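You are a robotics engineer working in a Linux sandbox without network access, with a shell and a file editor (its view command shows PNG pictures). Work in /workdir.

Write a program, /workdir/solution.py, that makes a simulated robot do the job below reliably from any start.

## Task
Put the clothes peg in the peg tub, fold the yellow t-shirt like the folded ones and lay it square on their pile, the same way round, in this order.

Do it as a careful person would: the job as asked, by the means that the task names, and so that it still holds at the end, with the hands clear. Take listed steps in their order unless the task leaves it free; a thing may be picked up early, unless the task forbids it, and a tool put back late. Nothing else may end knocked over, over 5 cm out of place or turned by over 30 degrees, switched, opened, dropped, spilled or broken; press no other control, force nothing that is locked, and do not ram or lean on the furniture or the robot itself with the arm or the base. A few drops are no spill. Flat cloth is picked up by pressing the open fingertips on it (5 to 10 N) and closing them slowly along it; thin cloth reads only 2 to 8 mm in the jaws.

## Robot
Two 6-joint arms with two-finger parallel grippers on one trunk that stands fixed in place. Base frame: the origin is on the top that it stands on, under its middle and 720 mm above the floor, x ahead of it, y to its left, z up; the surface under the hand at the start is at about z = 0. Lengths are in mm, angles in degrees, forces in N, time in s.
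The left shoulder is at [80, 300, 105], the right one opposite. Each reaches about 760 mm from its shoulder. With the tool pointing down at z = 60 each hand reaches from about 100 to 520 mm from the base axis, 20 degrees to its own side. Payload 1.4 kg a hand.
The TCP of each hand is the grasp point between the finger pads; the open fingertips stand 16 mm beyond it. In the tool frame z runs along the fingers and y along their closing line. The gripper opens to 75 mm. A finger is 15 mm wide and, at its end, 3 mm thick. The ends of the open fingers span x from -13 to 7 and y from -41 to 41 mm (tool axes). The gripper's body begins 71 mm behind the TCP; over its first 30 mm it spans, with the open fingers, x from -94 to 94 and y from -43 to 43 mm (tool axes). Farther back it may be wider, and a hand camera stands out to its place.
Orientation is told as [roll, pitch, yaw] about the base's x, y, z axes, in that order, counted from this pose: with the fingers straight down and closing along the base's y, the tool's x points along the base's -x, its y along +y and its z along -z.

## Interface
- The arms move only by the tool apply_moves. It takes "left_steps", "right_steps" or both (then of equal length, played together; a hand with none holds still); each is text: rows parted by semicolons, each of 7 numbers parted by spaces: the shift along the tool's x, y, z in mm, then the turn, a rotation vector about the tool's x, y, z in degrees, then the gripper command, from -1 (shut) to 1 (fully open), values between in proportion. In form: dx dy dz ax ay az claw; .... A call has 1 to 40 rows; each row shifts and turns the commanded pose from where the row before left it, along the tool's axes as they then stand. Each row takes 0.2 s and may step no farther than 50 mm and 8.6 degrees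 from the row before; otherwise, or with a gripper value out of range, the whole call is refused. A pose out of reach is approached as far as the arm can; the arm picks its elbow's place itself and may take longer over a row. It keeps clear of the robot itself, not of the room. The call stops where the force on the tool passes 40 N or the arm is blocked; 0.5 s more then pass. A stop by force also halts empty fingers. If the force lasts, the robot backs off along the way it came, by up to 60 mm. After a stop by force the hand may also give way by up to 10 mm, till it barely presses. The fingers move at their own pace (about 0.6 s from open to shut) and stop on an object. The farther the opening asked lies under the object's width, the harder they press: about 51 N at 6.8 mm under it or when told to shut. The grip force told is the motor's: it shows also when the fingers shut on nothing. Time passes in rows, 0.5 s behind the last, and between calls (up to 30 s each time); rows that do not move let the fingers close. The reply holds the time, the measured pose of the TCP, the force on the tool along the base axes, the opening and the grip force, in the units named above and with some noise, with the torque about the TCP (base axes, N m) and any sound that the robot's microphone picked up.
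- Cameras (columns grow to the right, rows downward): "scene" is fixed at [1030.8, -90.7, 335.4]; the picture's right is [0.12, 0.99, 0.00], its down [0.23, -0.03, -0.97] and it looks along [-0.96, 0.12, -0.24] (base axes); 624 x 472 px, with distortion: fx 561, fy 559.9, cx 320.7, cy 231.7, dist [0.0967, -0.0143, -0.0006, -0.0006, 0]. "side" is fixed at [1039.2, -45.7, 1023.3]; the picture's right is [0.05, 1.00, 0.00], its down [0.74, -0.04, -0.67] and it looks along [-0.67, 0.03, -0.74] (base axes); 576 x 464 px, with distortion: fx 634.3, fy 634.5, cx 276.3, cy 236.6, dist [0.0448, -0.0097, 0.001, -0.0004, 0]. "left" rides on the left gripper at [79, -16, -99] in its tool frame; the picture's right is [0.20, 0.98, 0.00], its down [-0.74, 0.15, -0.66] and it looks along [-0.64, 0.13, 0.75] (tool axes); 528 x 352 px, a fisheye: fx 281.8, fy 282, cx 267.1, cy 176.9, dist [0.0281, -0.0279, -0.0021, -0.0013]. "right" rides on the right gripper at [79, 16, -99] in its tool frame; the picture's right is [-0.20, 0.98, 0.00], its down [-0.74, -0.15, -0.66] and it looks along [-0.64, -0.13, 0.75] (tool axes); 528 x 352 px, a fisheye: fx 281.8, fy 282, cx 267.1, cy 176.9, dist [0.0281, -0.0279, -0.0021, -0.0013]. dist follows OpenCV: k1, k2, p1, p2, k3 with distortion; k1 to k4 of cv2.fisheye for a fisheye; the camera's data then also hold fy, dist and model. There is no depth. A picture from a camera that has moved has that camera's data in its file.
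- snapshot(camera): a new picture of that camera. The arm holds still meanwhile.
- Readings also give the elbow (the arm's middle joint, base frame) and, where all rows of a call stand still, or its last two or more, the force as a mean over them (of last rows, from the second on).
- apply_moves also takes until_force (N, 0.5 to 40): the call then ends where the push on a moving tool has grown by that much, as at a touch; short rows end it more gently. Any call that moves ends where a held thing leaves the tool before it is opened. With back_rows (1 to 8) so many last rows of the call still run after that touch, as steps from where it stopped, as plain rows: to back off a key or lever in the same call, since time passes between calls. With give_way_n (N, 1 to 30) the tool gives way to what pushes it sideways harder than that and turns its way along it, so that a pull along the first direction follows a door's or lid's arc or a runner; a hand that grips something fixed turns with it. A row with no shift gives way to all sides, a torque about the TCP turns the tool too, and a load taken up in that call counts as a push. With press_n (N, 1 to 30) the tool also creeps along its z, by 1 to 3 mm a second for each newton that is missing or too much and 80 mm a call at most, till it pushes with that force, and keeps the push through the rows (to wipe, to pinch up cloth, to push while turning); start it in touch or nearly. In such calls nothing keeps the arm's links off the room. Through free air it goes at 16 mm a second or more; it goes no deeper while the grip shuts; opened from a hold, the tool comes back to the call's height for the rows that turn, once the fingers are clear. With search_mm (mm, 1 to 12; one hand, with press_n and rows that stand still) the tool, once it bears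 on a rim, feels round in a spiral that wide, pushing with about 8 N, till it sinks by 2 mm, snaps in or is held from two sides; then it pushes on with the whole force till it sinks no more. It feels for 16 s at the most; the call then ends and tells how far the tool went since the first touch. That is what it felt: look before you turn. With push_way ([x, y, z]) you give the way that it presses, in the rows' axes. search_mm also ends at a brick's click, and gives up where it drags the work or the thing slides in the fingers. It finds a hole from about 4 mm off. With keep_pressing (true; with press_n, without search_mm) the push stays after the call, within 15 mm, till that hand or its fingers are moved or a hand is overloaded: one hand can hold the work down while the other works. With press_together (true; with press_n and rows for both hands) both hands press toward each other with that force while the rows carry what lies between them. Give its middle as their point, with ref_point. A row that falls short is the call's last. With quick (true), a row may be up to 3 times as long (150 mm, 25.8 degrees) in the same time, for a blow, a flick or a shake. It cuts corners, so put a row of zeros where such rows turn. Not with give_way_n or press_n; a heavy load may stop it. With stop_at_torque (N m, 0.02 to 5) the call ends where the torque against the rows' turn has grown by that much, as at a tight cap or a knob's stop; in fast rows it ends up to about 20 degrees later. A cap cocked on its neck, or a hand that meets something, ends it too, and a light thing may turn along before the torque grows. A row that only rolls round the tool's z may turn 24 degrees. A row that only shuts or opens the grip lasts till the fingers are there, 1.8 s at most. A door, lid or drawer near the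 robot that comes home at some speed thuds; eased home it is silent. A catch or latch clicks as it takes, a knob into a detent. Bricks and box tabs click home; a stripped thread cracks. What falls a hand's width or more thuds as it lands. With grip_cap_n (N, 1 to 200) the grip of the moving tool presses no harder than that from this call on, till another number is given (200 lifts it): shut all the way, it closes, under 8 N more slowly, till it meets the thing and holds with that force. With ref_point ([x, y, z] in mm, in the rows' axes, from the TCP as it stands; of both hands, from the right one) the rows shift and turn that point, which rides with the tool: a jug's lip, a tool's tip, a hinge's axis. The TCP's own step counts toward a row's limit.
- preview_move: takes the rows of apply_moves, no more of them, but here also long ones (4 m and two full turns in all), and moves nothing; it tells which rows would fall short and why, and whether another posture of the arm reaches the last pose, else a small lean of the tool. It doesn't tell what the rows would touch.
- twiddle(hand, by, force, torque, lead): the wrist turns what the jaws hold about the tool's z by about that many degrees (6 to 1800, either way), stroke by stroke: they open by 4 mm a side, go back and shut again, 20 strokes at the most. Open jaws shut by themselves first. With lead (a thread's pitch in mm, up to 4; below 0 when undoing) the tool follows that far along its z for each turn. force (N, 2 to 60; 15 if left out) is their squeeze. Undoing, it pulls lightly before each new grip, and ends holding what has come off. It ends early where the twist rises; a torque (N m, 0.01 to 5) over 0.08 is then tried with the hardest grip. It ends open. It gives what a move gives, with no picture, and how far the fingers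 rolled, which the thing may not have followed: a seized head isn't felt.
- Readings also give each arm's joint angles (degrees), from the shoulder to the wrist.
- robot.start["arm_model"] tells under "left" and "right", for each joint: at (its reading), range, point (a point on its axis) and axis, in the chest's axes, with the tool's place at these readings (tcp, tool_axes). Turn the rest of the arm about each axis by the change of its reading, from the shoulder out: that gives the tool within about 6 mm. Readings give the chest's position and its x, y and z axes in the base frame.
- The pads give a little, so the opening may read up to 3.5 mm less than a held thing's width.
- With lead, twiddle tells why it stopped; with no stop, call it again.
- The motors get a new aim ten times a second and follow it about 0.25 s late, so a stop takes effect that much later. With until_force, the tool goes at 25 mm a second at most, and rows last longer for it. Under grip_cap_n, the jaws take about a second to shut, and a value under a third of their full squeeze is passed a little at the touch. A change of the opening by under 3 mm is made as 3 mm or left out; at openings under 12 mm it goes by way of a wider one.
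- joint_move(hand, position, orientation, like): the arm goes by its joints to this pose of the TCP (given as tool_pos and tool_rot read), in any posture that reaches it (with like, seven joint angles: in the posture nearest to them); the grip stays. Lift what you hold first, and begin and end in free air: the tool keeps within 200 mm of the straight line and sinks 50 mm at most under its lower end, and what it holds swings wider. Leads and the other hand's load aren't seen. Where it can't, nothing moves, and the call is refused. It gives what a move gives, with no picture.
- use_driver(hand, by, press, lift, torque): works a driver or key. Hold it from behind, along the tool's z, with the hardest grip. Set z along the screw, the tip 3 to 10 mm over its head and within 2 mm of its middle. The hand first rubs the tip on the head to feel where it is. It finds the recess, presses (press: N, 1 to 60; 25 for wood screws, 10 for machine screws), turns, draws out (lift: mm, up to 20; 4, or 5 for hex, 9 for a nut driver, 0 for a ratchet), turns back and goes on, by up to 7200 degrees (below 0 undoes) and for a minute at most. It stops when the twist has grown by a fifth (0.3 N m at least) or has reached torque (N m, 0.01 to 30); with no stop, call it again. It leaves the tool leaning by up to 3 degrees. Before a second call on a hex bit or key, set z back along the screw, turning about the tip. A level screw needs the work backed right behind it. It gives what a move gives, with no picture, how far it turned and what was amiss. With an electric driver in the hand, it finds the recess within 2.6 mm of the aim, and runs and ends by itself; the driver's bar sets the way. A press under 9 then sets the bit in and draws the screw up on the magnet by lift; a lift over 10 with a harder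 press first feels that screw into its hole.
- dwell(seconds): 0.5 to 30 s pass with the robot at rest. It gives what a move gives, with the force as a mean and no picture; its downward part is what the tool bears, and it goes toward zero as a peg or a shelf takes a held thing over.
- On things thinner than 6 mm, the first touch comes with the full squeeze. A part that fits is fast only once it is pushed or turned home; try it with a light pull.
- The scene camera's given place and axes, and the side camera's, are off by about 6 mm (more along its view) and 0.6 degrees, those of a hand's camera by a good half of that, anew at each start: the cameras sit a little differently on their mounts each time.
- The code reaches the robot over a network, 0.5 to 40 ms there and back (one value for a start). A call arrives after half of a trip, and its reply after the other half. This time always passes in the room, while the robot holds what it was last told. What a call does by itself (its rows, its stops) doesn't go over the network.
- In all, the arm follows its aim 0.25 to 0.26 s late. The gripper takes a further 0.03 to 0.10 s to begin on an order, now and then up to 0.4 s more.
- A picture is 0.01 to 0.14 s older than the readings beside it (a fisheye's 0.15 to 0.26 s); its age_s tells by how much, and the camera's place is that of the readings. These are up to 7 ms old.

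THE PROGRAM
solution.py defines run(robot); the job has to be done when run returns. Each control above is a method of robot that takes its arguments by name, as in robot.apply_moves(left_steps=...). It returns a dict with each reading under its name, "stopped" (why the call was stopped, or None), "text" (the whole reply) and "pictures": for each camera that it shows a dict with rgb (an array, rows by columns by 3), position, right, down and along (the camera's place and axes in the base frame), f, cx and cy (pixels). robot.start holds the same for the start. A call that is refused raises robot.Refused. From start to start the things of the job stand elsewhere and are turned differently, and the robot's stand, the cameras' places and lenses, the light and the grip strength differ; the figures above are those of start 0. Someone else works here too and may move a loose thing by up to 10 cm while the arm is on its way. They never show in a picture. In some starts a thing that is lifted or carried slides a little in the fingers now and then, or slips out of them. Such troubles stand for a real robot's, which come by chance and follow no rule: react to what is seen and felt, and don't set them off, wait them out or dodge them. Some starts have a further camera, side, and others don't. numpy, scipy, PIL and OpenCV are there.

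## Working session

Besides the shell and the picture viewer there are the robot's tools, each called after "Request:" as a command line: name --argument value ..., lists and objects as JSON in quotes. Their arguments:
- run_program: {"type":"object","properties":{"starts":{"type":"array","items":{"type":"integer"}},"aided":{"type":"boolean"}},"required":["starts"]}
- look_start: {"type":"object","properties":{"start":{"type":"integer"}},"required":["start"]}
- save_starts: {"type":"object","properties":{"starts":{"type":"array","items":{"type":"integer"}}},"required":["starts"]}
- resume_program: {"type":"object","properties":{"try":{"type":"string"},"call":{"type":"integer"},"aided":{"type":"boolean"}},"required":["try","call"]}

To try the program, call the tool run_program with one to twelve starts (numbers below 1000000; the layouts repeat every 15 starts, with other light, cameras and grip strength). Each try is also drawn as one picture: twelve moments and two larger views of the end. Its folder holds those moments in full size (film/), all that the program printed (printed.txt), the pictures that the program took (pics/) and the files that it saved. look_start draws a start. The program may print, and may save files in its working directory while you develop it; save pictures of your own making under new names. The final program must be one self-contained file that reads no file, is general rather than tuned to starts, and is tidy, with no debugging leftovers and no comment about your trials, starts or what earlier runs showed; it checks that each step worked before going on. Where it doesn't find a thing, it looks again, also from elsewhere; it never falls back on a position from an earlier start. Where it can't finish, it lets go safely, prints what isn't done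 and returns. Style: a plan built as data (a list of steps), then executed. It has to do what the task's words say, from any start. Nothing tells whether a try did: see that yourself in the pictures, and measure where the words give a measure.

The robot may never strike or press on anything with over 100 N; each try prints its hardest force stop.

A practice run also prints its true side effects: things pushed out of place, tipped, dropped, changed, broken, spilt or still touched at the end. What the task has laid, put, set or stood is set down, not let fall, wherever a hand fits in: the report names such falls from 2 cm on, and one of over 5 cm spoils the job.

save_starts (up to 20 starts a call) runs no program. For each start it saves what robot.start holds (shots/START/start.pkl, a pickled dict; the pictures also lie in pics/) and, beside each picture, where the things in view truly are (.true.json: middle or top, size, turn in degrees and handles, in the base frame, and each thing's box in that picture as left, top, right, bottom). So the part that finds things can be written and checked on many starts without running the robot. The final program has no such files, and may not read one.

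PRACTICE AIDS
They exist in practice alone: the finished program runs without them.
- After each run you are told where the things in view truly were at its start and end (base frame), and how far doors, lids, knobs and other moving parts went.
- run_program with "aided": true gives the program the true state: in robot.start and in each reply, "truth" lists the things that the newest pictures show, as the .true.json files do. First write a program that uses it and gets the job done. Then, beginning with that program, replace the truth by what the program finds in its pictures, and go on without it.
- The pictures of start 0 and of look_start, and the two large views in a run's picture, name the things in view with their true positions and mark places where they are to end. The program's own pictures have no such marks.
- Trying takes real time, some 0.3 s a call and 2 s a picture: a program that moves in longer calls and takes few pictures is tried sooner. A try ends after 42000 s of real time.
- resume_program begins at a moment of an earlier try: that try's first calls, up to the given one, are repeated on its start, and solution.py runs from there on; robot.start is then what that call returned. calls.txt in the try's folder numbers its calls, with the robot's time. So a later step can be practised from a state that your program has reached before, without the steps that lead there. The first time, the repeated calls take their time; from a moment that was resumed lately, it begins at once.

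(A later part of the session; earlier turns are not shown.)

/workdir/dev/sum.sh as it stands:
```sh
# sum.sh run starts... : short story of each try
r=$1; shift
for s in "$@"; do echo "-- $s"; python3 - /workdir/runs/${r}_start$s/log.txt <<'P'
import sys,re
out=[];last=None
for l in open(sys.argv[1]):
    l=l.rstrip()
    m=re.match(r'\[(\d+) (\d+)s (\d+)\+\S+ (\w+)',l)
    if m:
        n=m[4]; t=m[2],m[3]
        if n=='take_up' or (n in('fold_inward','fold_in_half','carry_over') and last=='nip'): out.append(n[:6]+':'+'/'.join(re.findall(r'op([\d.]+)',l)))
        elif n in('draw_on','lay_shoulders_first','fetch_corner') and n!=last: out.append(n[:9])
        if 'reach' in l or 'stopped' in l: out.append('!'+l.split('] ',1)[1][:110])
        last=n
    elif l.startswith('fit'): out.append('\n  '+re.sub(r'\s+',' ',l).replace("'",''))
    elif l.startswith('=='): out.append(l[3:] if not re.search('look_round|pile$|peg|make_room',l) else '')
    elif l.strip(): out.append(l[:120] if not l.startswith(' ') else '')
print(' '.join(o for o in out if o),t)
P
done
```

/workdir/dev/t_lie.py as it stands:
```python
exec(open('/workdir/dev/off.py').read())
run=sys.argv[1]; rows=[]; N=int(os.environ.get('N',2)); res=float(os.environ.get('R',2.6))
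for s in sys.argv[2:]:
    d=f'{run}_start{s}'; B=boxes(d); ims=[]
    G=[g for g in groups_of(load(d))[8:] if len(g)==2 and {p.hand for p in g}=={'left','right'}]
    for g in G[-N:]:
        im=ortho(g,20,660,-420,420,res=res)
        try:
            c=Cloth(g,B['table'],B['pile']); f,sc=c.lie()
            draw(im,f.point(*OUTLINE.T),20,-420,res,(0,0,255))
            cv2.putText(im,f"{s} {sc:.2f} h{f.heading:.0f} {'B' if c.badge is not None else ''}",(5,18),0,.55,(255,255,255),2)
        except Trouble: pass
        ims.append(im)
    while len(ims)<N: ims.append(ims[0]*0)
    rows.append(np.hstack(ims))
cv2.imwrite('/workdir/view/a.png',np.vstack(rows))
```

```bash
cd /workdir; bash dev/sum.sh 041 75 76 77 81 82 85 87 89 | cut -c1-250; grep -h -B1 'arm was blocked' runs/041_start{77,81,87}/log.txt | grep -v RECOVER | cut -c1-330; N=8 R=4.2 python3 dev/t_lie.py 041 75 76 77 81 82 85 87 89
```

```text
-- 75
spread_shirt 
  fit [401,225] 167 0.28 face 1 [0.9 0.3 0. 0. 0. 0. ] hem None take_u:2.4 take_u:2.5 draw_on 
  fit [398,-135] 146 0.24 face 1 [0.4 0.7 0. 0.1 0.2 0.9] hem ([437,-17], 175, 335) take_u:5.2/3.1 lay_shoul 
  fit [276,174] -32 0.28 face -1 [0.4 0.9 0. 0.2 0. 0.5] hem None take_u:3.1 take_u:2.2 draw_on 
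  fit [483,149] -143 0.25 face -1 [0.4 0.4 0.2 0.2 1. 0.4] hem ([547,29], -178, 362) take_u:2.1/2.4 lay_shoul 
  fit [223,87] -20 0.31 face -1 [1. 0.7 0. 0.1 0.2 0.6] hem None take_u:2.5 fetch_cor take_u:3.0 take_u:4.3 take_u:3.1 draw_on 
  fit [192,46] -16 0.19 face -1 [0.1 1. 0. 0.1 0.1 0.6] hem ([407,11], 178, 338) take_u:1.9/2.9 lay_shoul 
  fit [264,76] -14 0.4 face -1 [0.9 0.8 0. 0.3 0.2 0.6] hem ([309,140], -28, 298) FAILED Traceback (most recent call last): SystemError: enough ('2847', '290')
-- 76
spread_shirt 
  fit [378,184] 161 0.27 face 1 [0.9 0.3 0. 0. 0. 0. ] hem None take_u:2.2 take_u:2.9 draw_on 
  fit [203,18] 14 0.27 face 1 [0.9 0.1 0. 0. 0.3 0.3] hem ([417,-6], 176, 345) take_u:4.0/2.2 lay_shoul 
  fit [250,81] -24 0.41 face 1 [0.7 0.9 0. 0.2 0. 0.6] hem None take_u:2.5/2.5 draw_on 
  fit [91,-25] 2 0.59 face 1 [0.9 0.9 0.6 0.5 0.8 0.9] hem ([491,-15], 180, 346) fold_sides fold_i:2.5 fold_i:1.8 fold_i:2.9 fold_i:1.8 fold_in_half fold_i:4.0/2.2 look ('2047', '224')
-- 77
spread_shirt 
  fit [394,234] 165 0.28 face 1 [0.9 0.3 0. 0. 0. 0. ] hem None take_u:2.5 take_u:2.7 draw_on 
  fit [196,-8] -12 0.25 face 1 [0.2 0.8 0. 0. 0.2 0.3] hem ([455,-17], 169, 340) take_u:2.9/2.5 lay_shoul !lay_shoulders_first the left upper arm leant on something, up to 12 N stopped in row 14 (left hand): the arm w RECOVER a move was cut short (st
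  fit [150,-97] 2 0.3 face 1 [0.7 0.7 0. 0. 0.4 0.2] hem None RECOVER the right hand caught no cloth 
  fit [347,4] 177 0.33 face 1 [0.4 0.9 0. 0. 0.3 0.4] hem None take_u:2.3 fetch_cor take_u:2.5 take_u:2.5 draw_on 
  fit [317,-198] 135 0.31 face 1 [0.4 0.9 0. 0. 0. 0.6] hem None take_u:1.7 take_u:2.7 lay_shoul 
  fit [303,-168] 41 0.22 face -1 [0.8 0.4 0. 0. 0. 0.1] hem ([337,-150], 43, 318) take_u:2.7 take_u:2.3 lay_shoul !lay_shoulders_first left hand out of reach, approached as far as the arm can: row 11 (row 11: the arm can't ta RECOVER a move was cut s
  fit [322,-5] -173 0.24 face 1 [0.8 0.6 0. 0. 0.3 0. ] hem ([191,-126], 7, 294) FAILED Traceback (most recent call last): SystemError: enough ('2862', '290')
-- 81
spread_shirt 
  fit [388,177] 141 0.27 face 1 [0.9 0.3 0. 0. 0. 0. ] hem None take_u:2.5 take_u:3.8 draw_on 
  fit [184,131] -60 0.2 face -1 [0.4 0. 0.1 0.1 0.9 0. ] hem ([457,8], 176, 329) take_u:4.2/2.3 lay_shoul !lay_shoulders_first left hand out of reach, approached as far as the arm can: row 13 (row 13: joint 5 at its e !lay_shoulders_first left hand o
  fit [169,70] -10 0.31 face 1 [0.7 0.5 0. 0. 0.1 0.5] hem None take_u:2.5/1.9 draw_on 
  fit [135,-127] 12 0.26 face 1 [0.7 0.4 0.2 0.1 0.6 0. ] hem ([425,-78], 169, 342) take_u:2.5/2.5 lay_shoul 
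  fit [248,78] -12 0.42 face 1 [0.7 0.9 0. 0.1 0.2 0.7] hem None take_u:2.5/2.7 draw_on 
  fit [83,-25] 4 0.63 face 1 [1. 0.9 0.9 0.8 0.9 0.7] hem ([553,12], -177, 316) fold_sides fold_i:2.5 fold_i:2.3 fold_i:2.7 fold_i:2.7 fold_in_half fold_i:2.7/3.8 look ('2555', '272')
-- 82
spread_shirt 
  fit [304,-68] 150 0.27 face 1 [0.9 0.2 0. 0. 0. 0. ] hem None take_u:2.4 fetch_cor take_u:3.6 take_u:3.3 draw_on 
  fit [420,-93] 168 0.25 face 1 [0.7 0.5 0. 0. 0.3 0. ] hem ([383,-129], 165, 346) take_u:3.6/2.4 lay_shoul 
  fit [241,-33] -14 0.36 face 1 [0.2 0.9 0. 0.2 0.2 0.4] hem None take_u:2.7 take_u:2.4 draw_on 
  fit [153,-71] 0 0.38 face 1 [0.3 1. 0. 0. 0.3 0.3] hem ([403,-144], 161, 338) take_u:2.4/3.9 lay_shoul !lay_shoulders_first right hand out of reach, approached as far as the arm can: row 3 (row 3: joint 4 at its en RECOVER a move was cut short (out
  fit [89,-202] 45 0.25 face 1 [0. 0.7 0. 0. 0. 0.8] hem None take_u:4.2 fetch_cor take_u:2.7 take_u:2.4 lay_shoul 
  fit [242,-248] 54 0.33 face 1 [0.1 0.9 0.2 0.1 0. 0.7] hem None take_u:2.4 take_u:3.6 lay_shoul !lay_shoulders_first right hand out of reach, approached as far as the arm can: row 1 (row 1: the arm can't tak RECOVER a move was cut short (out of rea
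  fit [321,-13] -169 0.29 face 1 [0.2 0.7 0. 0. 0.7 0. ] hem None FAILED Traceback (most recent call last): SystemError: enough ('3062', '317')
-- 85
spread_shirt 
  fit [323,211] 171 0.26 face 1 [0.9 0.1 0. 0. 0. 0. ] hem None take_u:2.3 take_u:2.7 draw_on 
  fit [397,-23] 174 0.28 face -1 [0.6 0.8 0. 0. 0.5 0.1] hem ([371,-17], 176, 351) take_u:2.3/3.0 lay_shoul 
  fit [217,38] -12 0.4 face 1 [0.8 0.6 0. 0.2 0.7 0.8] hem None take_u:2.7/2.7 draw_on 
  fit [84,11] -1 0.6 face 1 [1. 1. 0.5 0.5 0.9 0.8] hem ([444,0], 179, 336) fold_sides fold_i:2.7 fold_i:2.3 fold_i:2.7 fold_i:1.9 fold_in_half fold_i:2.7/2.3 look ('2046', '215')
-- 87
spread_shirt 
  fit [361,181] 175 0.28 face 1 [0.9 0.3 0. 0. 0. 0. ] hem None take_u:2.4 take_u:2.9 draw_on 
  fit [135,69] -1 0.37 face 1 [0.5 0.5 0.2 0.2 0.4 0.6] hem ([505,38], 175, 341) take_u:2.6/3.0 lay_shoul 
  fit [219,58] -12 0.45 face 1 [0.7 0.3 0. 0.2 0.9 0.6] hem None take_u:2.9 take_u:1.9 draw_on 
  fit [146,30] 3 0.44 face 1 [0.4 0.8 0.6 0.5 0.5 0.3] hem ([497,50], -178, 340) take_u:2.4/2.6 lay_shoul !lay_shoulders_first the left upper arm leant on something, up to 18 N stopped in row 3 (left hand): the arm wa RECOVER a move was cut short (st
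  fit [159,-133] 4 0.31 face 1 [0.6 0.6 0. 0. 0.6 0. ] hem None take_u:1.8/2.1 draw_on 
  fit [124,217] -65 0.32 face 1 [0.8 0. 0.3 0.1 0.8 0. ] hem None take_u:2.2/1.9 lay_shoul !lay_shoulders_first right hand out of reach, approached as far as the arm can: row 22 (row 22: joint 4 at its  
  fit [517,-24] -148 0.26 face 1 [0.6 0.8 0. 0. 0.1 0. ] hem ([385,-135], 51, 310) FAILED Traceback (most recent call last): SystemError: enough ('2453', '248')
-- 89
spread_shirt 
  fit [299,-124] 149 0.28 face 1 [0.9 0.2 0. 0. 0. 0. ] hem None take_u:2.4 fetch_cor take_u:3.6 take_u:2.7 draw_on 
  fit [315,-363] 89 0.3 face 1 [0.6 0.6 0.1 0.6 0. 0.1] hem ([485,-172], 178, 348) take_u:3.2/2.5 lay_shoul 
  fit [211,-134] -11 0.38 face 1 [0.5 1. 0. 0.4 0.5 0.5] hem None take_u:2.8/2.0 draw_on 
  fit [146,-76] -2 0.46 face 1 [1. 0.9 0.4 0.5 0.3 0.9] hem ([499,-80], -180, 348) take_u:3.6/1.8 lay_shoul 
  fit [315,-276] 25 0.37 face 1 [0.8 0.7 0.1 0. 0.6 0. ] hem None take_u:3.1/3.6 draw_on 
  fit [140,25] -19 0.35 face 1 [0.5 0.2 0.5 0.7 0. 0.6] hem ([499,-97], -179, 378) take_u:2.7/2.2 lay_shoul 
  fit [259,-204] 10 0.39 face 1 [0.7 0.7 0.1 0.1 0.7 0. ] hem None FAILED Traceback (most recent call last): SystemError: enough ('2432', '233')
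[97 911s 119+1.1] take_up |l [238,268,116]e[0,0,-4] h3 t12 lv-3 F[-2,0,-5] op2.9 |r [403,-161,117]e[-1,1,-3] h36 t12 lv-2 F[-5,-2,-5] op2.5
[98 1010s 122+3.6] lay_shoulders_first the left upper arm leant on something, up to 12 N stopped in row 14 (left hand): the arm was blocked; the commanded pose is now the measured one |l [236,236,318]e[14,6,28] h-22 t94 lv-22 F[3,0,4] op2.9 |r [241,-245,471]e[16,0,6] h23 t120 lv10 F[0,0,-1] op2.3
--
[219 2743s 278+0.8] stretch |l [349,322,417]e[-1,-13,-3] h1 t66 lv4 F[1,0,6] op2.7 |r [350,-273,418]e[0,12,-2] h4 t66 lv5 F[2,4,7] op2.1 T [[343,75,220],[352,322,430],[393,146,122],[350,-276,434],[369,-116,215]]
[220 2777s 282+3.1] lay_shoulders_first left hand out of reach, approached as far as the arm can: row 11 (row 11: the arm can't take that pose from this posture; short by 11.0 mm and 8.0 degrees) the left upper arm leant on something, up to 12 N stopped in row 12 (left hand): the arm was blocked; the commanded pose is now the me
--
[98 1077s 122+3.5] lay_shoulders_first left hand out of reach, approached as far as the arm can: row 13 (row 13: joint 5 at its end (1 is at the shoulder); short by 13.0 mm and 10.0 degrees) |l [230,233,302]e[8,3,12] h-23 t93 lv-22 F[1,1,-3] op4.2 |r [243,-246,442]e[18,-1,-23] h11 t73 lv18 F[0,0,3] op2.3
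[100 1094s 123+1.0] lay_shoulders_first left hand out of reach, approached as far as the arm can: row 2 (row 2: the arm can't take that pose from this posture; short by 3.0 mm and 17.0 degrees) the left upper arm leant on something, up to 16 N stopped in row 3 (left hand): the arm was blocked (upper arm on something outside); th
--
[144 1744s 182+3.9] lay_shoulders_first |l [226,232,266]e[4,2,-24] h13 t66 lv-51 F[-1,1,0] op2.2 |r [229,-241,461]e[4,4,-4] h21 t102 lv18 F[1,1,3] op2.6
[147 1772s 184+2.4] lay_shoulders_first the left upper arm leant on something, up to 18 N stopped in row 3 (left hand): the arm was blocked; the commanded pose is now the measured one |l [247,239,279]e[-125,-26,257] h-18 t89 lv-37 F[-3,8,6] op2.2 |r [241,-240,431]e[-239,-80,261] h11 t68 lv18 F[-1,-4,1] op2.6
```

View /workdir/view/a.png

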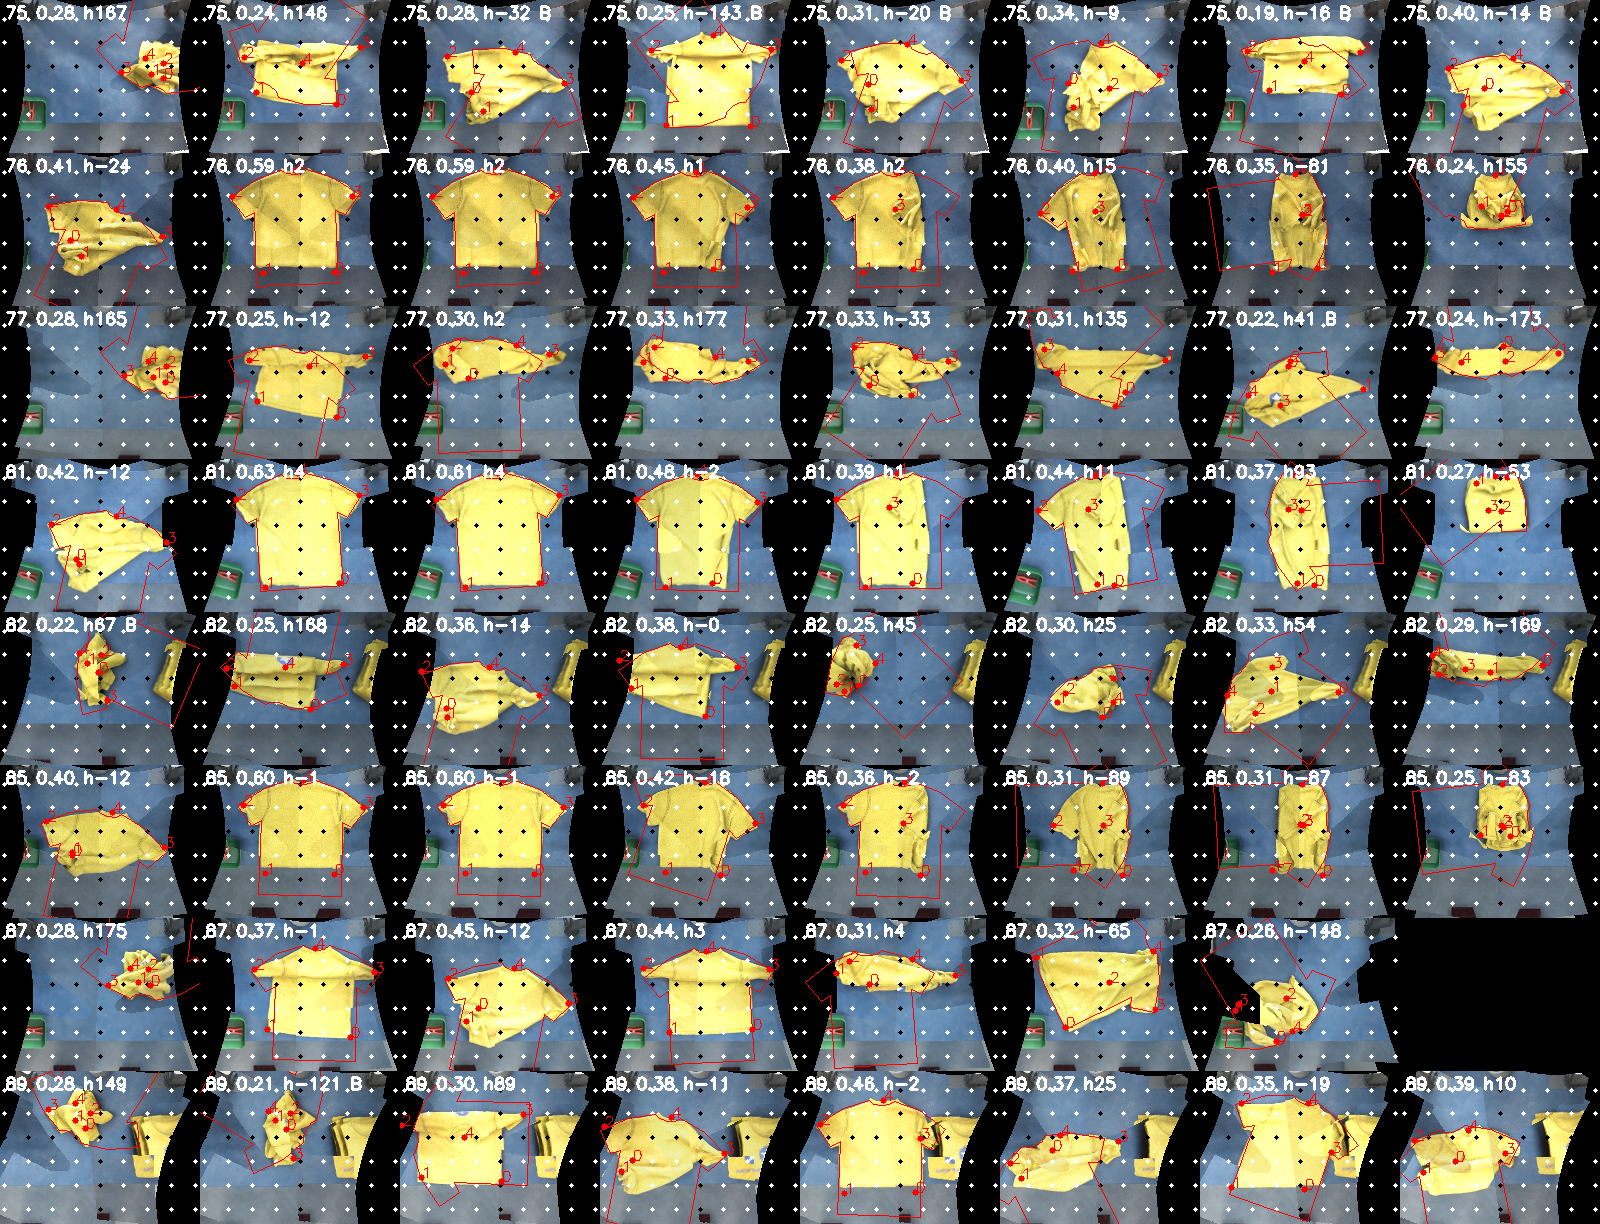

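```bash
cd /workdir; wc -l dev/src/*.py; cat dev/src/a_geo.py dev/src/b_hands.py
```

```text
  297 dev/src/a_geo.py
  210 dev/src/b_hands.py
  124 dev/src/c_calib.py
  176 dev/src/d_vision.py
  127 dev/src/e_shirt.py
  285 dev/src/f_job.py
  182 dev/src/g_spread.py
   69 dev/src/h_fold.py
 1470 total
"""Put the clothes peg in its tub, then fold the yellow t-shirt and lay it on the pile."""
import re
from dataclasses import dataclass, replace
from itertools import permutations

import cv2
import numpy as np
from scipy import ndimage, optimize
from scipy.spatial import cKDTree
from scipy.spatial.transform import Rotation

HANDS = ("left", "right")
DOWN = np.diag([-1.0, 1.0, -1.0])  # tool axes with the fingers down, closing along y
TIP = np.array([-3.0, 0.0, 16.0])  # middle of the fingertips in the tool frame
OPEN = 75.0
BEHIND = -70.0  # the elbows stay ahead of this
MARGIN = 3.0  # degrees that the joints keep from their limits


class Trouble(Exception):
    """A step did not work."""


# ---------------------------------------------------------------- geometry

def unit(degrees):
    return np.array([np.cos(np.radians(degrees)), np.sin(np.radians(degrees))])


def bearing(v):
    return float(np.degrees(np.arctan2(v[1], v[0])))


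def wrap(degrees, period=360.0):
    return (degrees + period / 2) % period - period / 2


def norm(v):
    return float(np.linalg.norm(v))


def turn(axis, degrees):
    return Rotation.from_rotvec(np.radians(degrees) * np.asarray(axis, float)).as_matrix()


def turn_z(degrees):
    return turn([0, 0, 1], degrees)


def rotation_vector(matrix):
    return Rotation.from_matrix(matrix).as_rotvec()


def cross_matrix(v):
    return np.cross(np.eye(3), np.asarray(v)[..., None, :])


def at_height(xy, z):
    return np.array([xy[0], xy[1], z], float)


def tool_axes(heading, tilt=0.0, lean=0.0, roll=0.0):
    """Jaws that close across `heading`, their fingers swung toward it by `tilt` and to its left by `lean`."""
    angles = np.stack(np.broadcast_arrays(heading, -np.asarray(tilt), lean), -1)
    return Rotation.from_euler("ZYX", angles, degrees=True).as_matrix() @ DOWN @ turn_z(roll)


def dip(tool, opening):
    """How far the lowest corner of the fingertips lies under their middle."""
    return 7 * abs(tool[2, 0]) + (opening / 2 + 2) * abs(tool[2, 1])


def swung(tool, toward, degrees):
    """The tool with its fingers swung toward a bearing."""
    return turn(at_height(unit(toward - 90), 0), degrees) @ tool


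@dataclass
class Box:
    """A rectangle on a level; its first size runs along its heading."""
    middle: np.ndarray
    heading: float
    size: np.ndarray
    top: float = 0.0

    @property
    def axes(self):
        return np.array([unit(self.heading), unit(self.heading + 90)])

    def point(self, along, across):
        return self.middle + np.stack(np.broadcast_arrays(along, across), -1) @ self.axes

    def local(self, xy):
        return (np.asarray(xy)[..., :2] - self.middle) @ self.axes.T

    def corners(self, grow=0.0):
        return self.point(*(np.array([[-1, -1], [1, -1], [1, 1], [-1, 1]]) * (self.size / 2 + grow)).T)

    def outside(self, xy):
        """How far points lie outside; below zero they are inside."""
        return (np.abs(self.local(xy)) - self.size / 2).max(-1)

    def facing(self, heading, period=90):
        """The same rectangle, with the heading nearest to the given one."""
        turned = heading + wrap(self.heading - heading, period)
        swapped = round((turned - self.heading) / 90) % 2
        return replace(self, heading=turned, size=self.size[::-1] if swapped else self.size)

    @classmethod
    def round(cls, points, top=0.0):
        """The smallest rectangle round some points, headed along its longer side."""
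        middle, size, heading = cv2.minAreaRect(np.float32(points))
        box = cls(np.array(middle), heading, np.array(size), top)
        return box.facing(heading + 90 * (size[1] > size[0]))


class Picture:
    """A picture with its camera's place, axes and lens."""

    def __init__(self, data):
        self.rgb = np.asarray(data["rgb"])
        self.position = np.array(data["position"], float)
        self.axes = np.array([data["right"], data["down"], data["along"]], float)
        self.focal = np.array([data["f"], data.get("fy", data["f"])])
        self.centre = np.array([data["cx"], data["cy"]])
        self.dist = np.r_[data.get("dist", []), np.zeros(5)][:4]

    def correct(self, error):
        self.position = self.position + error[:3]
        self.axes = self.axes @ Rotation.from_rotvec(error[3:]).as_matrix().T

    def stretch(self, angle):
        return 1 + np.polyval(np.r_[self.dist[::-1], 0], angle * angle)

    def project(self, points):
        d = (np.asarray(points, float) - self.position) @ self.axes.T
        radius = np.hypot(d[..., 0], d[..., 1]) + 1e-9
        angle = np.arctan2(radius, d[..., 2])
        pixels = d[..., :2] * (angle * self.stretch(angle) / radius)[..., None] * self.focal + self.centre
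        pixels[angle > 1.08] = -100
        return pixels

    def rays(self, pixels):
        xy = (np.asarray(pixels, float) - self.centre) / self.focal
        radius = angle = np.linalg.norm(xy, axis=-1) + 1e-9
        for _ in range(8):
            angle = radius / self.stretch(angle)
        local = np.concatenate([xy * (np.sin(angle) / radius)[..., None], np.cos(angle)[..., None]], -1)
        return local @ self.axes

    def on_level(self, pixels, z):
        rays = self.rays(pixels)
        return (self.position + rays * ((z - self.position[2]) / rays[..., 2:]))[..., :2]


# ---------------------------------------------------------------- the arms

class Arm:
    """Kinematics of one arm, and the error between its readings and its true pose."""

    # Spread of the errors: joint zeros, joint sag, base shift and lean, camera mount.
    SPREAD = np.r_[0.01, 0.012, 0.015, 0.04, 0.04, 0.04, 0.0015, 0.001, 0.005, 0.008,
                   4.0, 2.5, 4.0, 0.007, 0.015, 4.0, 4.0, 4.0, 0.004, 0.004, 0.004]
    STIFFNESS = 1000 * np.array([100, 100, 100, 28, 15, 15])  # N mm per radian
    USUAL = np.r_[0, 0.005, 0, 0.012, 0, 0, 0.002, 0.0004, 0.009, 0.02, 0, 0, 0, 0, -0.012, np.zeros(6)]

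    def __init__(self, model, chest):
        used = [i for i, axis in enumerate(model["axis"]) if norm(axis) > 0.5]
        self.used = used
        self.at = np.array(model["at"])[used]
        self.range = np.array(model["range"])[used]
        self.points = np.array(model["point"])[used] + chest
        self.axes = np.array([np.array(model["axis"][i]) / norm(model["axis"][i]) for i in used])
        self.tcp = np.array(model["tcp"]) + chest
        self.tool = Rotation.from_matrix(np.array(model["tool_axes"]).T).as_matrix()
        self.base = self.points[0, :2]
        self.sign = np.sign(self.axes[0, 2])
        shoulder, elbow, wrist, swivel, roll = self.points[1:]
        centre = roll + self.axes[5] * ((swivel - roll) @ self.axes[5])
        self.shoulder = np.array([norm(shoulder[:2] - self.base), shoulder[2]])
        self.links = norm(elbow - shoulder), norm(wrist - elbow), norm(centre - wrist)
        self.crook = np.degrees(np.arccos((wrist - elbow)[2] / self.links[1])) - self.at[1] - self.at[2]
        self.hand = self.tool.T @ (self.tcp - centre)
        self.roll_sign = np.sign(self.axes[5] @ self.tool[:, 2])
        self.errors = self.USUAL.copy()
        # The maker's setting cancels the errors' shift, though not their turn, in the middle of the working space.
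        self.cancelled = np.zeros((6, len(self.SPREAD)))
        middle = at_height(self.base + [300, 0], 60)
        usual = self.error_basis(self.inverse(middle, DOWN)[0], middle, False)
        self.cancelled[[0, 2]] = usual[[0, 2]]
        self.cancelled[:, 10:13] = 0

    def azimuth(self, xy):
        return bearing(np.asarray(xy)[:2] - self.base)

    def radius(self, xy):
        return norm(np.asarray(xy)[:2] - self.base)

    def forward(self, joints):
        """TCP, tool axes, joint points and joint axes at these readings."""
        rotation, shift, points, axes = np.eye(3), np.zeros(3), [], []
        for point, axis, angle in zip(self.points, self.axes, np.asarray(joints) - self.at):
            points.append(rotation @ point + shift)
            axes.append(rotation @ axis)
            step = turn(axis, angle)
            shift = rotation @ (point - step @ point) + shift
            rotation = rotation @ step
        return rotation @ self.tcp + shift, rotation @ self.tool, np.array(points), np.array(axes)

    def inverse(self, tcp, tool):
        """Joint readings for poses, and by how many degrees they keep in range and the elbow off the wall behind."""
        centre = tcp - tool @ self.hand - at_height(self.base, 0)
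        azimuth = np.arctan2(centre[..., 1], centre[..., 0])
        cos, sin = np.cos(azimuth)[..., None], np.sin(azimuth)[..., None]
        out, left, up = tool[..., 0, :] * cos + tool[..., 1, :] * sin, tool[..., 1, :] * cos - tool[..., 0, :] * sin, tool[..., 2, :]
        pitch = np.arctan2(out[..., 2], up[..., 2]) % (2 * np.pi)
        level = out * np.cos(pitch)[..., None] - up * np.sin(pitch)[..., None]
        roll = np.arctan2(-level[..., 1], level[..., 0])
        upper, fore, wrist = self.links
        reach = np.hypot(centre[..., 0], centre[..., 1]) - wrist * np.sin(pitch) - self.shoulder[0]
        rise = centre[..., 2] - wrist * np.cos(pitch) - self.shoulder[1]
        cosine = (reach ** 2 + rise ** 2 - upper ** 2 - fore ** 2) / (2 * upper * fore)
        bend = np.arccos(np.clip(cosine, -1, 1))
        lift = np.arctan2(reach, rise) - np.arctan2(fore * np.sin(bend), upper + fore * np.cos(bend))
        elbow = self.base[0] + (self.shoulder[0] + upper * np.sin(lift)) * np.cos(azimuth)
        joints = np.stack([self.sign * azimuth, lift, bend, pitch - lift - bend,
                           -self.sign * np.arcsin(np.clip(left[..., 2], -1, 1)), self.sign * roll], -1)
        joints = np.degrees(joints) + [0, 0, -self.crook, self.crook, 90, 0]
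        margin = np.minimum(joints - self.range[:, 0], self.range[:, 1] - joints).min(-1)
        return joints, np.min([margin, 200 * (0.995 - cosine), (elbow - BEHIND) / 4, 115 - np.degrees(abs(azimuth))], 0)

    def yielding(self, joints, point, force):
        """How far the soft joints let a point on the tool shift and turn under a force."""
        _, _, points, axes = self.forward(joints)
        shifts = np.cross(axes, point - points)
        angles = shifts @ force / self.STIFFNESS
        return np.r_[angles @ shifts, angles @ axes]

    def error_basis(self, joints, point, camera):
        """How each error shifts and turns a point that rides on the tool."""
        tcp, tool, points, axes = self.forward(joints)
        by_joint = np.vstack([np.cross(axes, point - points).T, axes.T])
        parts = [(points[1] + points[2]) / 2, (points[2] + points[3]) / 2, *points[3:], tcp - 90 * tool[:, 2]]
        weights = np.array([10, 7, 3.5, 3.5, 3.5, 6]) / 1000
        torques = [sum(w * np.cross(part - points[j], [0, 0, -1]) @ axes[j]
                       for w, part, link in zip(weights, parts, (1, 2, 2, 3, 4, 5)) if link >= j)
                   for j in range(1, 5)]
        by_base = np.block([[np.eye(3), -cross_matrix(point - at_height(self.base, 0))], [np.zeros((3, 3)), np.eye(3)]])
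        by_mount = np.kron(np.eye(2), tool) * camera
        by_sag = by_joint[:, 1:5] * (np.array(torques) - [5, 5, 0.5, 0])
        return np.hstack([by_joint, by_sag, by_base[:, :5], by_mount]) - self.cancelled

    def error(self, joints, point, camera=False):
        return self.error_basis(joints, point, camera) @ self.errors

    def true_pose(self, tcp, tool):
        error = self.error(self.inverse(tcp, tool)[0], tcp)
        return tcp + error[:3], Rotation.from_rotvec(error[3:]).as_matrix() @ tool

    def read_pose(self, tcp, tool):
        """What the readings show when the tool truly has this pose."""
        pose = tcp, tool
        for _ in range(2):
            error = self.error(self.inverse(*pose)[0], pose[0])
            pose = tcp - error[:3], Rotation.from_rotvec(-error[3:]).as_matrix() @ tool
        return pose

    def within_reach(self, tcp, tool):
        """The pose, rolled, leaned and if need be shifted outward or inward no more than the joints ask for."""
        roll = self.inverse(tcp, tool)[0][5]
        tool = tool @ turn_z(self.roll_sign * (np.clip(roll, *(self.range[5] + [MARGIN + 1, -MARGIN - 1])) - roll))
        if self.inverse(tcp, tool)[1] > MARGIN:
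            return tcp, tool
        outward = at_height(unit(self.azimuth(tcp)), 0)
        leans = np.r_[-60:120:2.0]
        tools = Rotation.from_rotvec(np.radians(leans)[:, None] * np.cross(outward, [0, 0, 1])).as_matrix() @ tool
        for shifts in np.zeros(1), np.r_[-150:250:5.0]:
            places = tcp + shifts[:, None, None] * outward
            margins = self.inverse(places, np.broadcast_to(tools, (len(shifts), *tools.shape)))[1]
            cost = np.abs(leans) + 5 * np.abs(shifts)[:, None] + 1000 * np.maximum(MARGIN - margins, 0)
            if margins.max() > MARGIN:
                break
        shift, lean = np.unravel_index(cost.argmin(), cost.shape)
        return places[shift, 0], tools[lean]

    def blend(self, start, end, share):
        """A pose part of the way along a straight line, turned as the wrist can follow."""
        def split(tcp, tool):
            local = turn_z(-self.azimuth(tcp)) @ tool
            axis = np.cross([0, 0, -1], local[:, 2])
            swing = axis * np.arctan2(norm(axis), -local[2, 2]) / (norm(axis) + 1e-12)
            rest = Rotation.from_rotvec(-swing).as_matrix() @ local @ DOWN
            return np.r_[swing, bearing(rest[:, 0])]
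        tcp = start[0] + (end[0] - start[0]) * share
        mix = split(*start) * (1 - share) + split(*end) * share
        tool = turn_z(self.azimuth(tcp)) @ Rotation.from_rotvec(mix[:3]).as_matrix() @ turn_z(mix[3]) @ DOWN
        return self.within_reach(tcp, tool)


@dataclass
class Way:
    """A waypoint: where the fingertips and the tool's axes truly are to be, or else joint readings."""
    tip: object = None
    tool: object = None
    opening: float = None
    joints: object = None
    press: float = 0.0  # N, downward
    rows: int = 1


def way(xy, z, heading, tilt=0.0, lean=0.0, roll=0.0, **more):
    return Way(at_height(xy, z), tool_axes(heading, tilt, lean, roll), **more)


def split_rows(rows, parts):
    """The same motion, with each row cut into so many equal parts."""
    return np.array([np.r_[Rotation.from_rotvec(-row[3:] * k / n, degrees=True).apply(row[:3]), row[3:]] / n
                     for row, n in zip(rows, parts) for k in range(n)])


class Hands:
    """Moves both hands through waypoints and takes pictures with their cameras."""

    def __init__(self, robot):
        self.robot = robot
        self.reading = dict(robot.start)
        chest = np.array(robot.start["chest position"])
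        self.arms = {h: Arm(robot.start["arm_model"][h], chest) for h in HANDS}
        self.command = {h: self.read(h) for h in HANDS}
        self.settled = {h: 1 for h in HANDS}
        self.mounts = {h: self.mount(h, Picture(robot.start["pictures"][h])) for h in HANDS}
        self.lag = {h: np.zeros(6) for h in HANDS}
        self.aperture = {h: OPEN for h in HANDS}

    def read(self, hand):
        angles = Rotation.from_euler("xyz", self.reading[hand + "_tool_rot"], degrees=True)
        return np.array(self.reading[hand + "_tool_pos"], float), angles.as_matrix() @ DOWN

    def mount(self, hand, picture):
        """The camera's place and axes in the tool frame."""
        tcp, tool = self.read(hand)
        return (picture.position - tcp) @ tool, picture.axes @ tool

    def joints(self, hand):
        return np.array(self.reading[hand + "_joint angles"])[self.arms[hand].used]

    def pose(self, hand):
        return self.arms[hand].true_pose(*self.read(hand))

    def tip(self, hand):
        tcp, tool = self.pose(hand)
        return tcp + tool @ TIP

    def heading(self, hand):
        """The heading of the closing line, counted from the arm's azimuth so as not to wrap."""
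        tcp, tool = self.pose(hand)
        azimuth = self.arms[hand].azimuth(tcp)
        return azimuth + wrap(bearing(tool[:, 1]) - 90 - azimuth)

    def opening(self, hand):
        return self.reading[hand + "_opening"]

    def shifted(self, hand, shift, **more):
        """A waypoint beside the hand's present place."""
        return Way(self.tip(hand) + shift, self.pose(hand)[1], **more)

    def aloft(self, hand, xy, z, heading, **more):
        """A waypoint with the fingers swung outward as far as suits the height."""
        swing = np.interp(z, [40, 220, 400, 480, 600], [0, 28, 62, 80, 95])
        return Way(at_height(xy, z), swung(tool_axes(heading), self.arms[hand].azimuth(xy), swing), **more)

    def target(self, hand, way, fine):
        """The pose to command for a waypoint."""
        arm = self.arms[hand]
        if way.joints is not None:
            return arm.forward(way.joints)[:2]
        tip, tool = way.tip, way.tool
        tcp, leaned = arm.within_reach(tip - tool @ TIP, tool)
        tcp, tool = arm.read_pose(tcp + (tool - leaned) @ TIP, leaned)
        extra = self.lag[hand] * fine
        if way.press:
            joints = arm.inverse(tcp, tool)[0]
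            give = arm.yielding(joints, tip, [0, 0, -way.press])
            extra = extra + np.r_[give[:3] + np.cross(give[3:], tcp - tip), give[3:]]
        return arm.within_reach(tcp + extra[:3], Rotation.from_rotvec(extra[3:]).as_matrix() @ tool)

    def stretch(self, hand, start, end, way, count):
        """The rows that lead from one pose to the next."""
        arm = self.arms[hand]
        first, last = arm.inverse(*start)[0], arm.inverse(*end)[0]
        poses = [arm.blend(start, end, share) if way.joints is None else arm.forward(first + (last - first) * share)
                 for share in np.arange(1, count) / count]
        poses = [start, *poses, end]
        return np.array([np.r_[a[1].T @ (b[0] - a[0]), np.degrees(rotation_vector(a[1].T @ b[1]))]
                         for a, b in zip(poses, poses[1:])])

    def move(self, ways, speed=230.0, rest=0, fine=False, touching=False, **options):
        """Plays the waypoints of one or both hands together; tells whether they got through.

        With `fine` the hands also make up for the lag that their last free move left."""
        for _ in range(4):
            rows, marks = self.rows(ways, speed, fine, options.get("quick"))
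            for hand in ways:
                rows[hand] += [[0.0] * 6 + [self.aperture[hand]]] * rest
            ended = self.play(rows, options)
            for hand in ways:
                self.take_stock(hand, ended is None, fine or touching, touching)
            if ended is None:
                return True
            done = int(np.searchsorted(marks, ended, "right"))
            if self.reading["stopped"] or done == len(marks):
                return not self.reading["stopped"]
            ways = {hand: listed[done:] for hand, listed in ways.items()}
        return False

    def rows(self, ways, speed, fine, quick):
        """Each hand's rows for the waypoints, and the number of the row that ends each waypoint."""
        limits = (148.0, 25.5) if quick else (49.5, 8.5)
        rows, counts = {h: [] for h in ways}, []
        for together in zip(*ways.values()):
            ends, count = {}, max(way.rows for way in together)
            for hand, way in zip(ways, together):
                ends[hand] = self.command[hand]
                if way.tip is not None or way.joints is not None:
                    ends[hand] = self.target(hand, way, fine)
                count = max(count, int(np.ceil(norm(ends[hand][0] - self.command[hand][0]) / (speed * 0.2))))
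            for _ in range(3):
                steps = {h: self.stretch(h, self.command[h], ends[h], way, count) for h, way in zip(ways, together)}
                excess = np.max([np.linalg.norm(s.reshape(-1, 2, 3), axis=2) / limits for s in steps.values()], (0, 2))
                if excess.max() <= 1:
                    break
                count = max(count + 1, int(np.ceil(excess.sum())))
            steps = {h: split_rows(s, np.maximum(np.int32(np.ceil(excess)), 1)) for h, s in steps.items()}
            count = max(map(len, steps.values()))
            counts.append(count)
            for hand, way in zip(ways, together):
                before = self.aperture[hand]
                self.aperture[hand] = before if way.opening is None else way.opening
                openings = np.linspace(before, self.aperture[hand], count + 1)[1:]
                rows[hand] += np.c_[steps[hand], openings if way.rows > 1 else [openings[-1]] * count].tolist()
                self.command[hand] = ends[hand]
        return rows, np.cumsum(counts)

    def play(self, rows, options):
        """Sends the rows; gives the number of the row that ended them early, if one did."""
        for first in range(0, max(map(len, rows.values())), 40):
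            steps = {hand + "_steps": "; ".join(
                " ".join(f"{v:.3f}" for v in [*row[:6], -1 if row[6] < 11 else 2 * row[6] / OPEN - 1])
                for row in listed[first:first + 40]) for hand, listed in rows.items()}
            self.reading = self.robot.apply_moves(**steps, **options)
            short = re.search(r"out of reach.*?rows? (\d+)", self.reading["text"])
            if short or self.reading["stopped"]:
                return first + (int(short[1]) if short else 0)
        return None

    def take_stock(self, hand, through, biased, touching):
        """Keeps track of the commanded pose, which the robot doesn't tell, and of the hand's lag behind it."""
        tcp, tool = self.read(hand)
        if not through:
            self.command[hand], self.settled[hand], self.lag[hand] = (tcp, tool), 1, np.zeros(6)
            return
        command_tcp, command_tool = self.command[hand]
        lag = np.r_[command_tcp - tcp, rotation_vector(command_tool @ tool.T)]
        if not biased:
            self.settled[hand] += 1
            drift = lag / self.settled[hand]
            self.command[hand] = command_tcp - drift[:3], Rotation.from_rotvec(-drift[3:]).as_matrix() @ command_tool
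            lag = lag - drift
        if not touching:
            self.lag[hand] = lag

    def vantage(self, hand, spot, height, table, offset=(0.0, 0.0)):
        """Joint readings that put the camera over a spot, with the spot clear of the fingers in its picture."""
        arm, (position, axes) = self.arms[hand], self.mounts[hand]
        eye = at_height(spot[:2] + np.asarray(offset), spot[2] + height)
        gaze = (spot - eye) / norm(spot - eye)
        aim = [0, -0.3, 1] if self.opening(hand) > 50 else [-0.55, -0.25, 1]
        tool = Rotation.align_vectors([gaze], [aim @ axes])[0]
        tools = (Rotation.from_rotvec(np.radians(np.r_[0:360:6])[:, None] * gaze) * tool).as_matrix()
        tcps = eye - tools @ position
        joints, margin = arm.inverse(tcps, tools)
        wrists = tcps - tools @ arm.hand
        to_wall = np.min([table.size[1] / 2 - table.local(points)[:, 1] for points in (tcps, wrists)], 0)
        cost = np.abs(joints - self.joints(hand)).max(1) + 50 * np.maximum(MARGIN + 5 - margin, 0) + 5 * np.maximum(150 - to_wall, 0)
        best = cost.argmin()
        return arm.inverse(*arm.within_reach(tcps[best], tools[best]))[0]

    def picture(self, hand):
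        """A picture of a hand's camera, with the camera where it truly is."""
        picture = Picture(self.robot.snapshot(camera=hand)["pictures"][hand])
        picture.joints, picture.hand = self.joints(hand), hand
        picture.correct(self.arms[hand].error(picture.joints, picture.position, camera=True))
        picture.free = clear_of_fingers(picture, *self.pose(hand), self.opening(hand))
        return picture


def clear_of_fingers(picture, tcp, tool, opening):
    """The pixels that the camera's own gripper doesn't hide."""
    finger = np.array([[8, 0, 16], [-13, 0, 16], [8, 4, 16], [-13, 4, 16], [9, 22, -66], [-30, -4, -58], [-30, 22, -66]])
    parts = [(finger + [0, opening / 2, 0]) * [1, side, 1] for side in (1, -1)]
    hidden = np.zeros(picture.rgb.shape[:2], np.uint8)
    for part in parts:
        pixels = picture.project(tcp + part @ tool.T)
        cv2.fillConvexPoly(hidden, cv2.convexHull(np.int32(pixels[pixels[:, 0] > -50])), 1)
    height, width = hidden.shape
    hidden[int(0.83 * height):, int(0.15 * width):int(0.85 * width)] = 1
    return cv2.dilate(hidden, cv2.getStructuringElement(cv2.MORPH_ELLIPSE, (17, 17))) == 0
```

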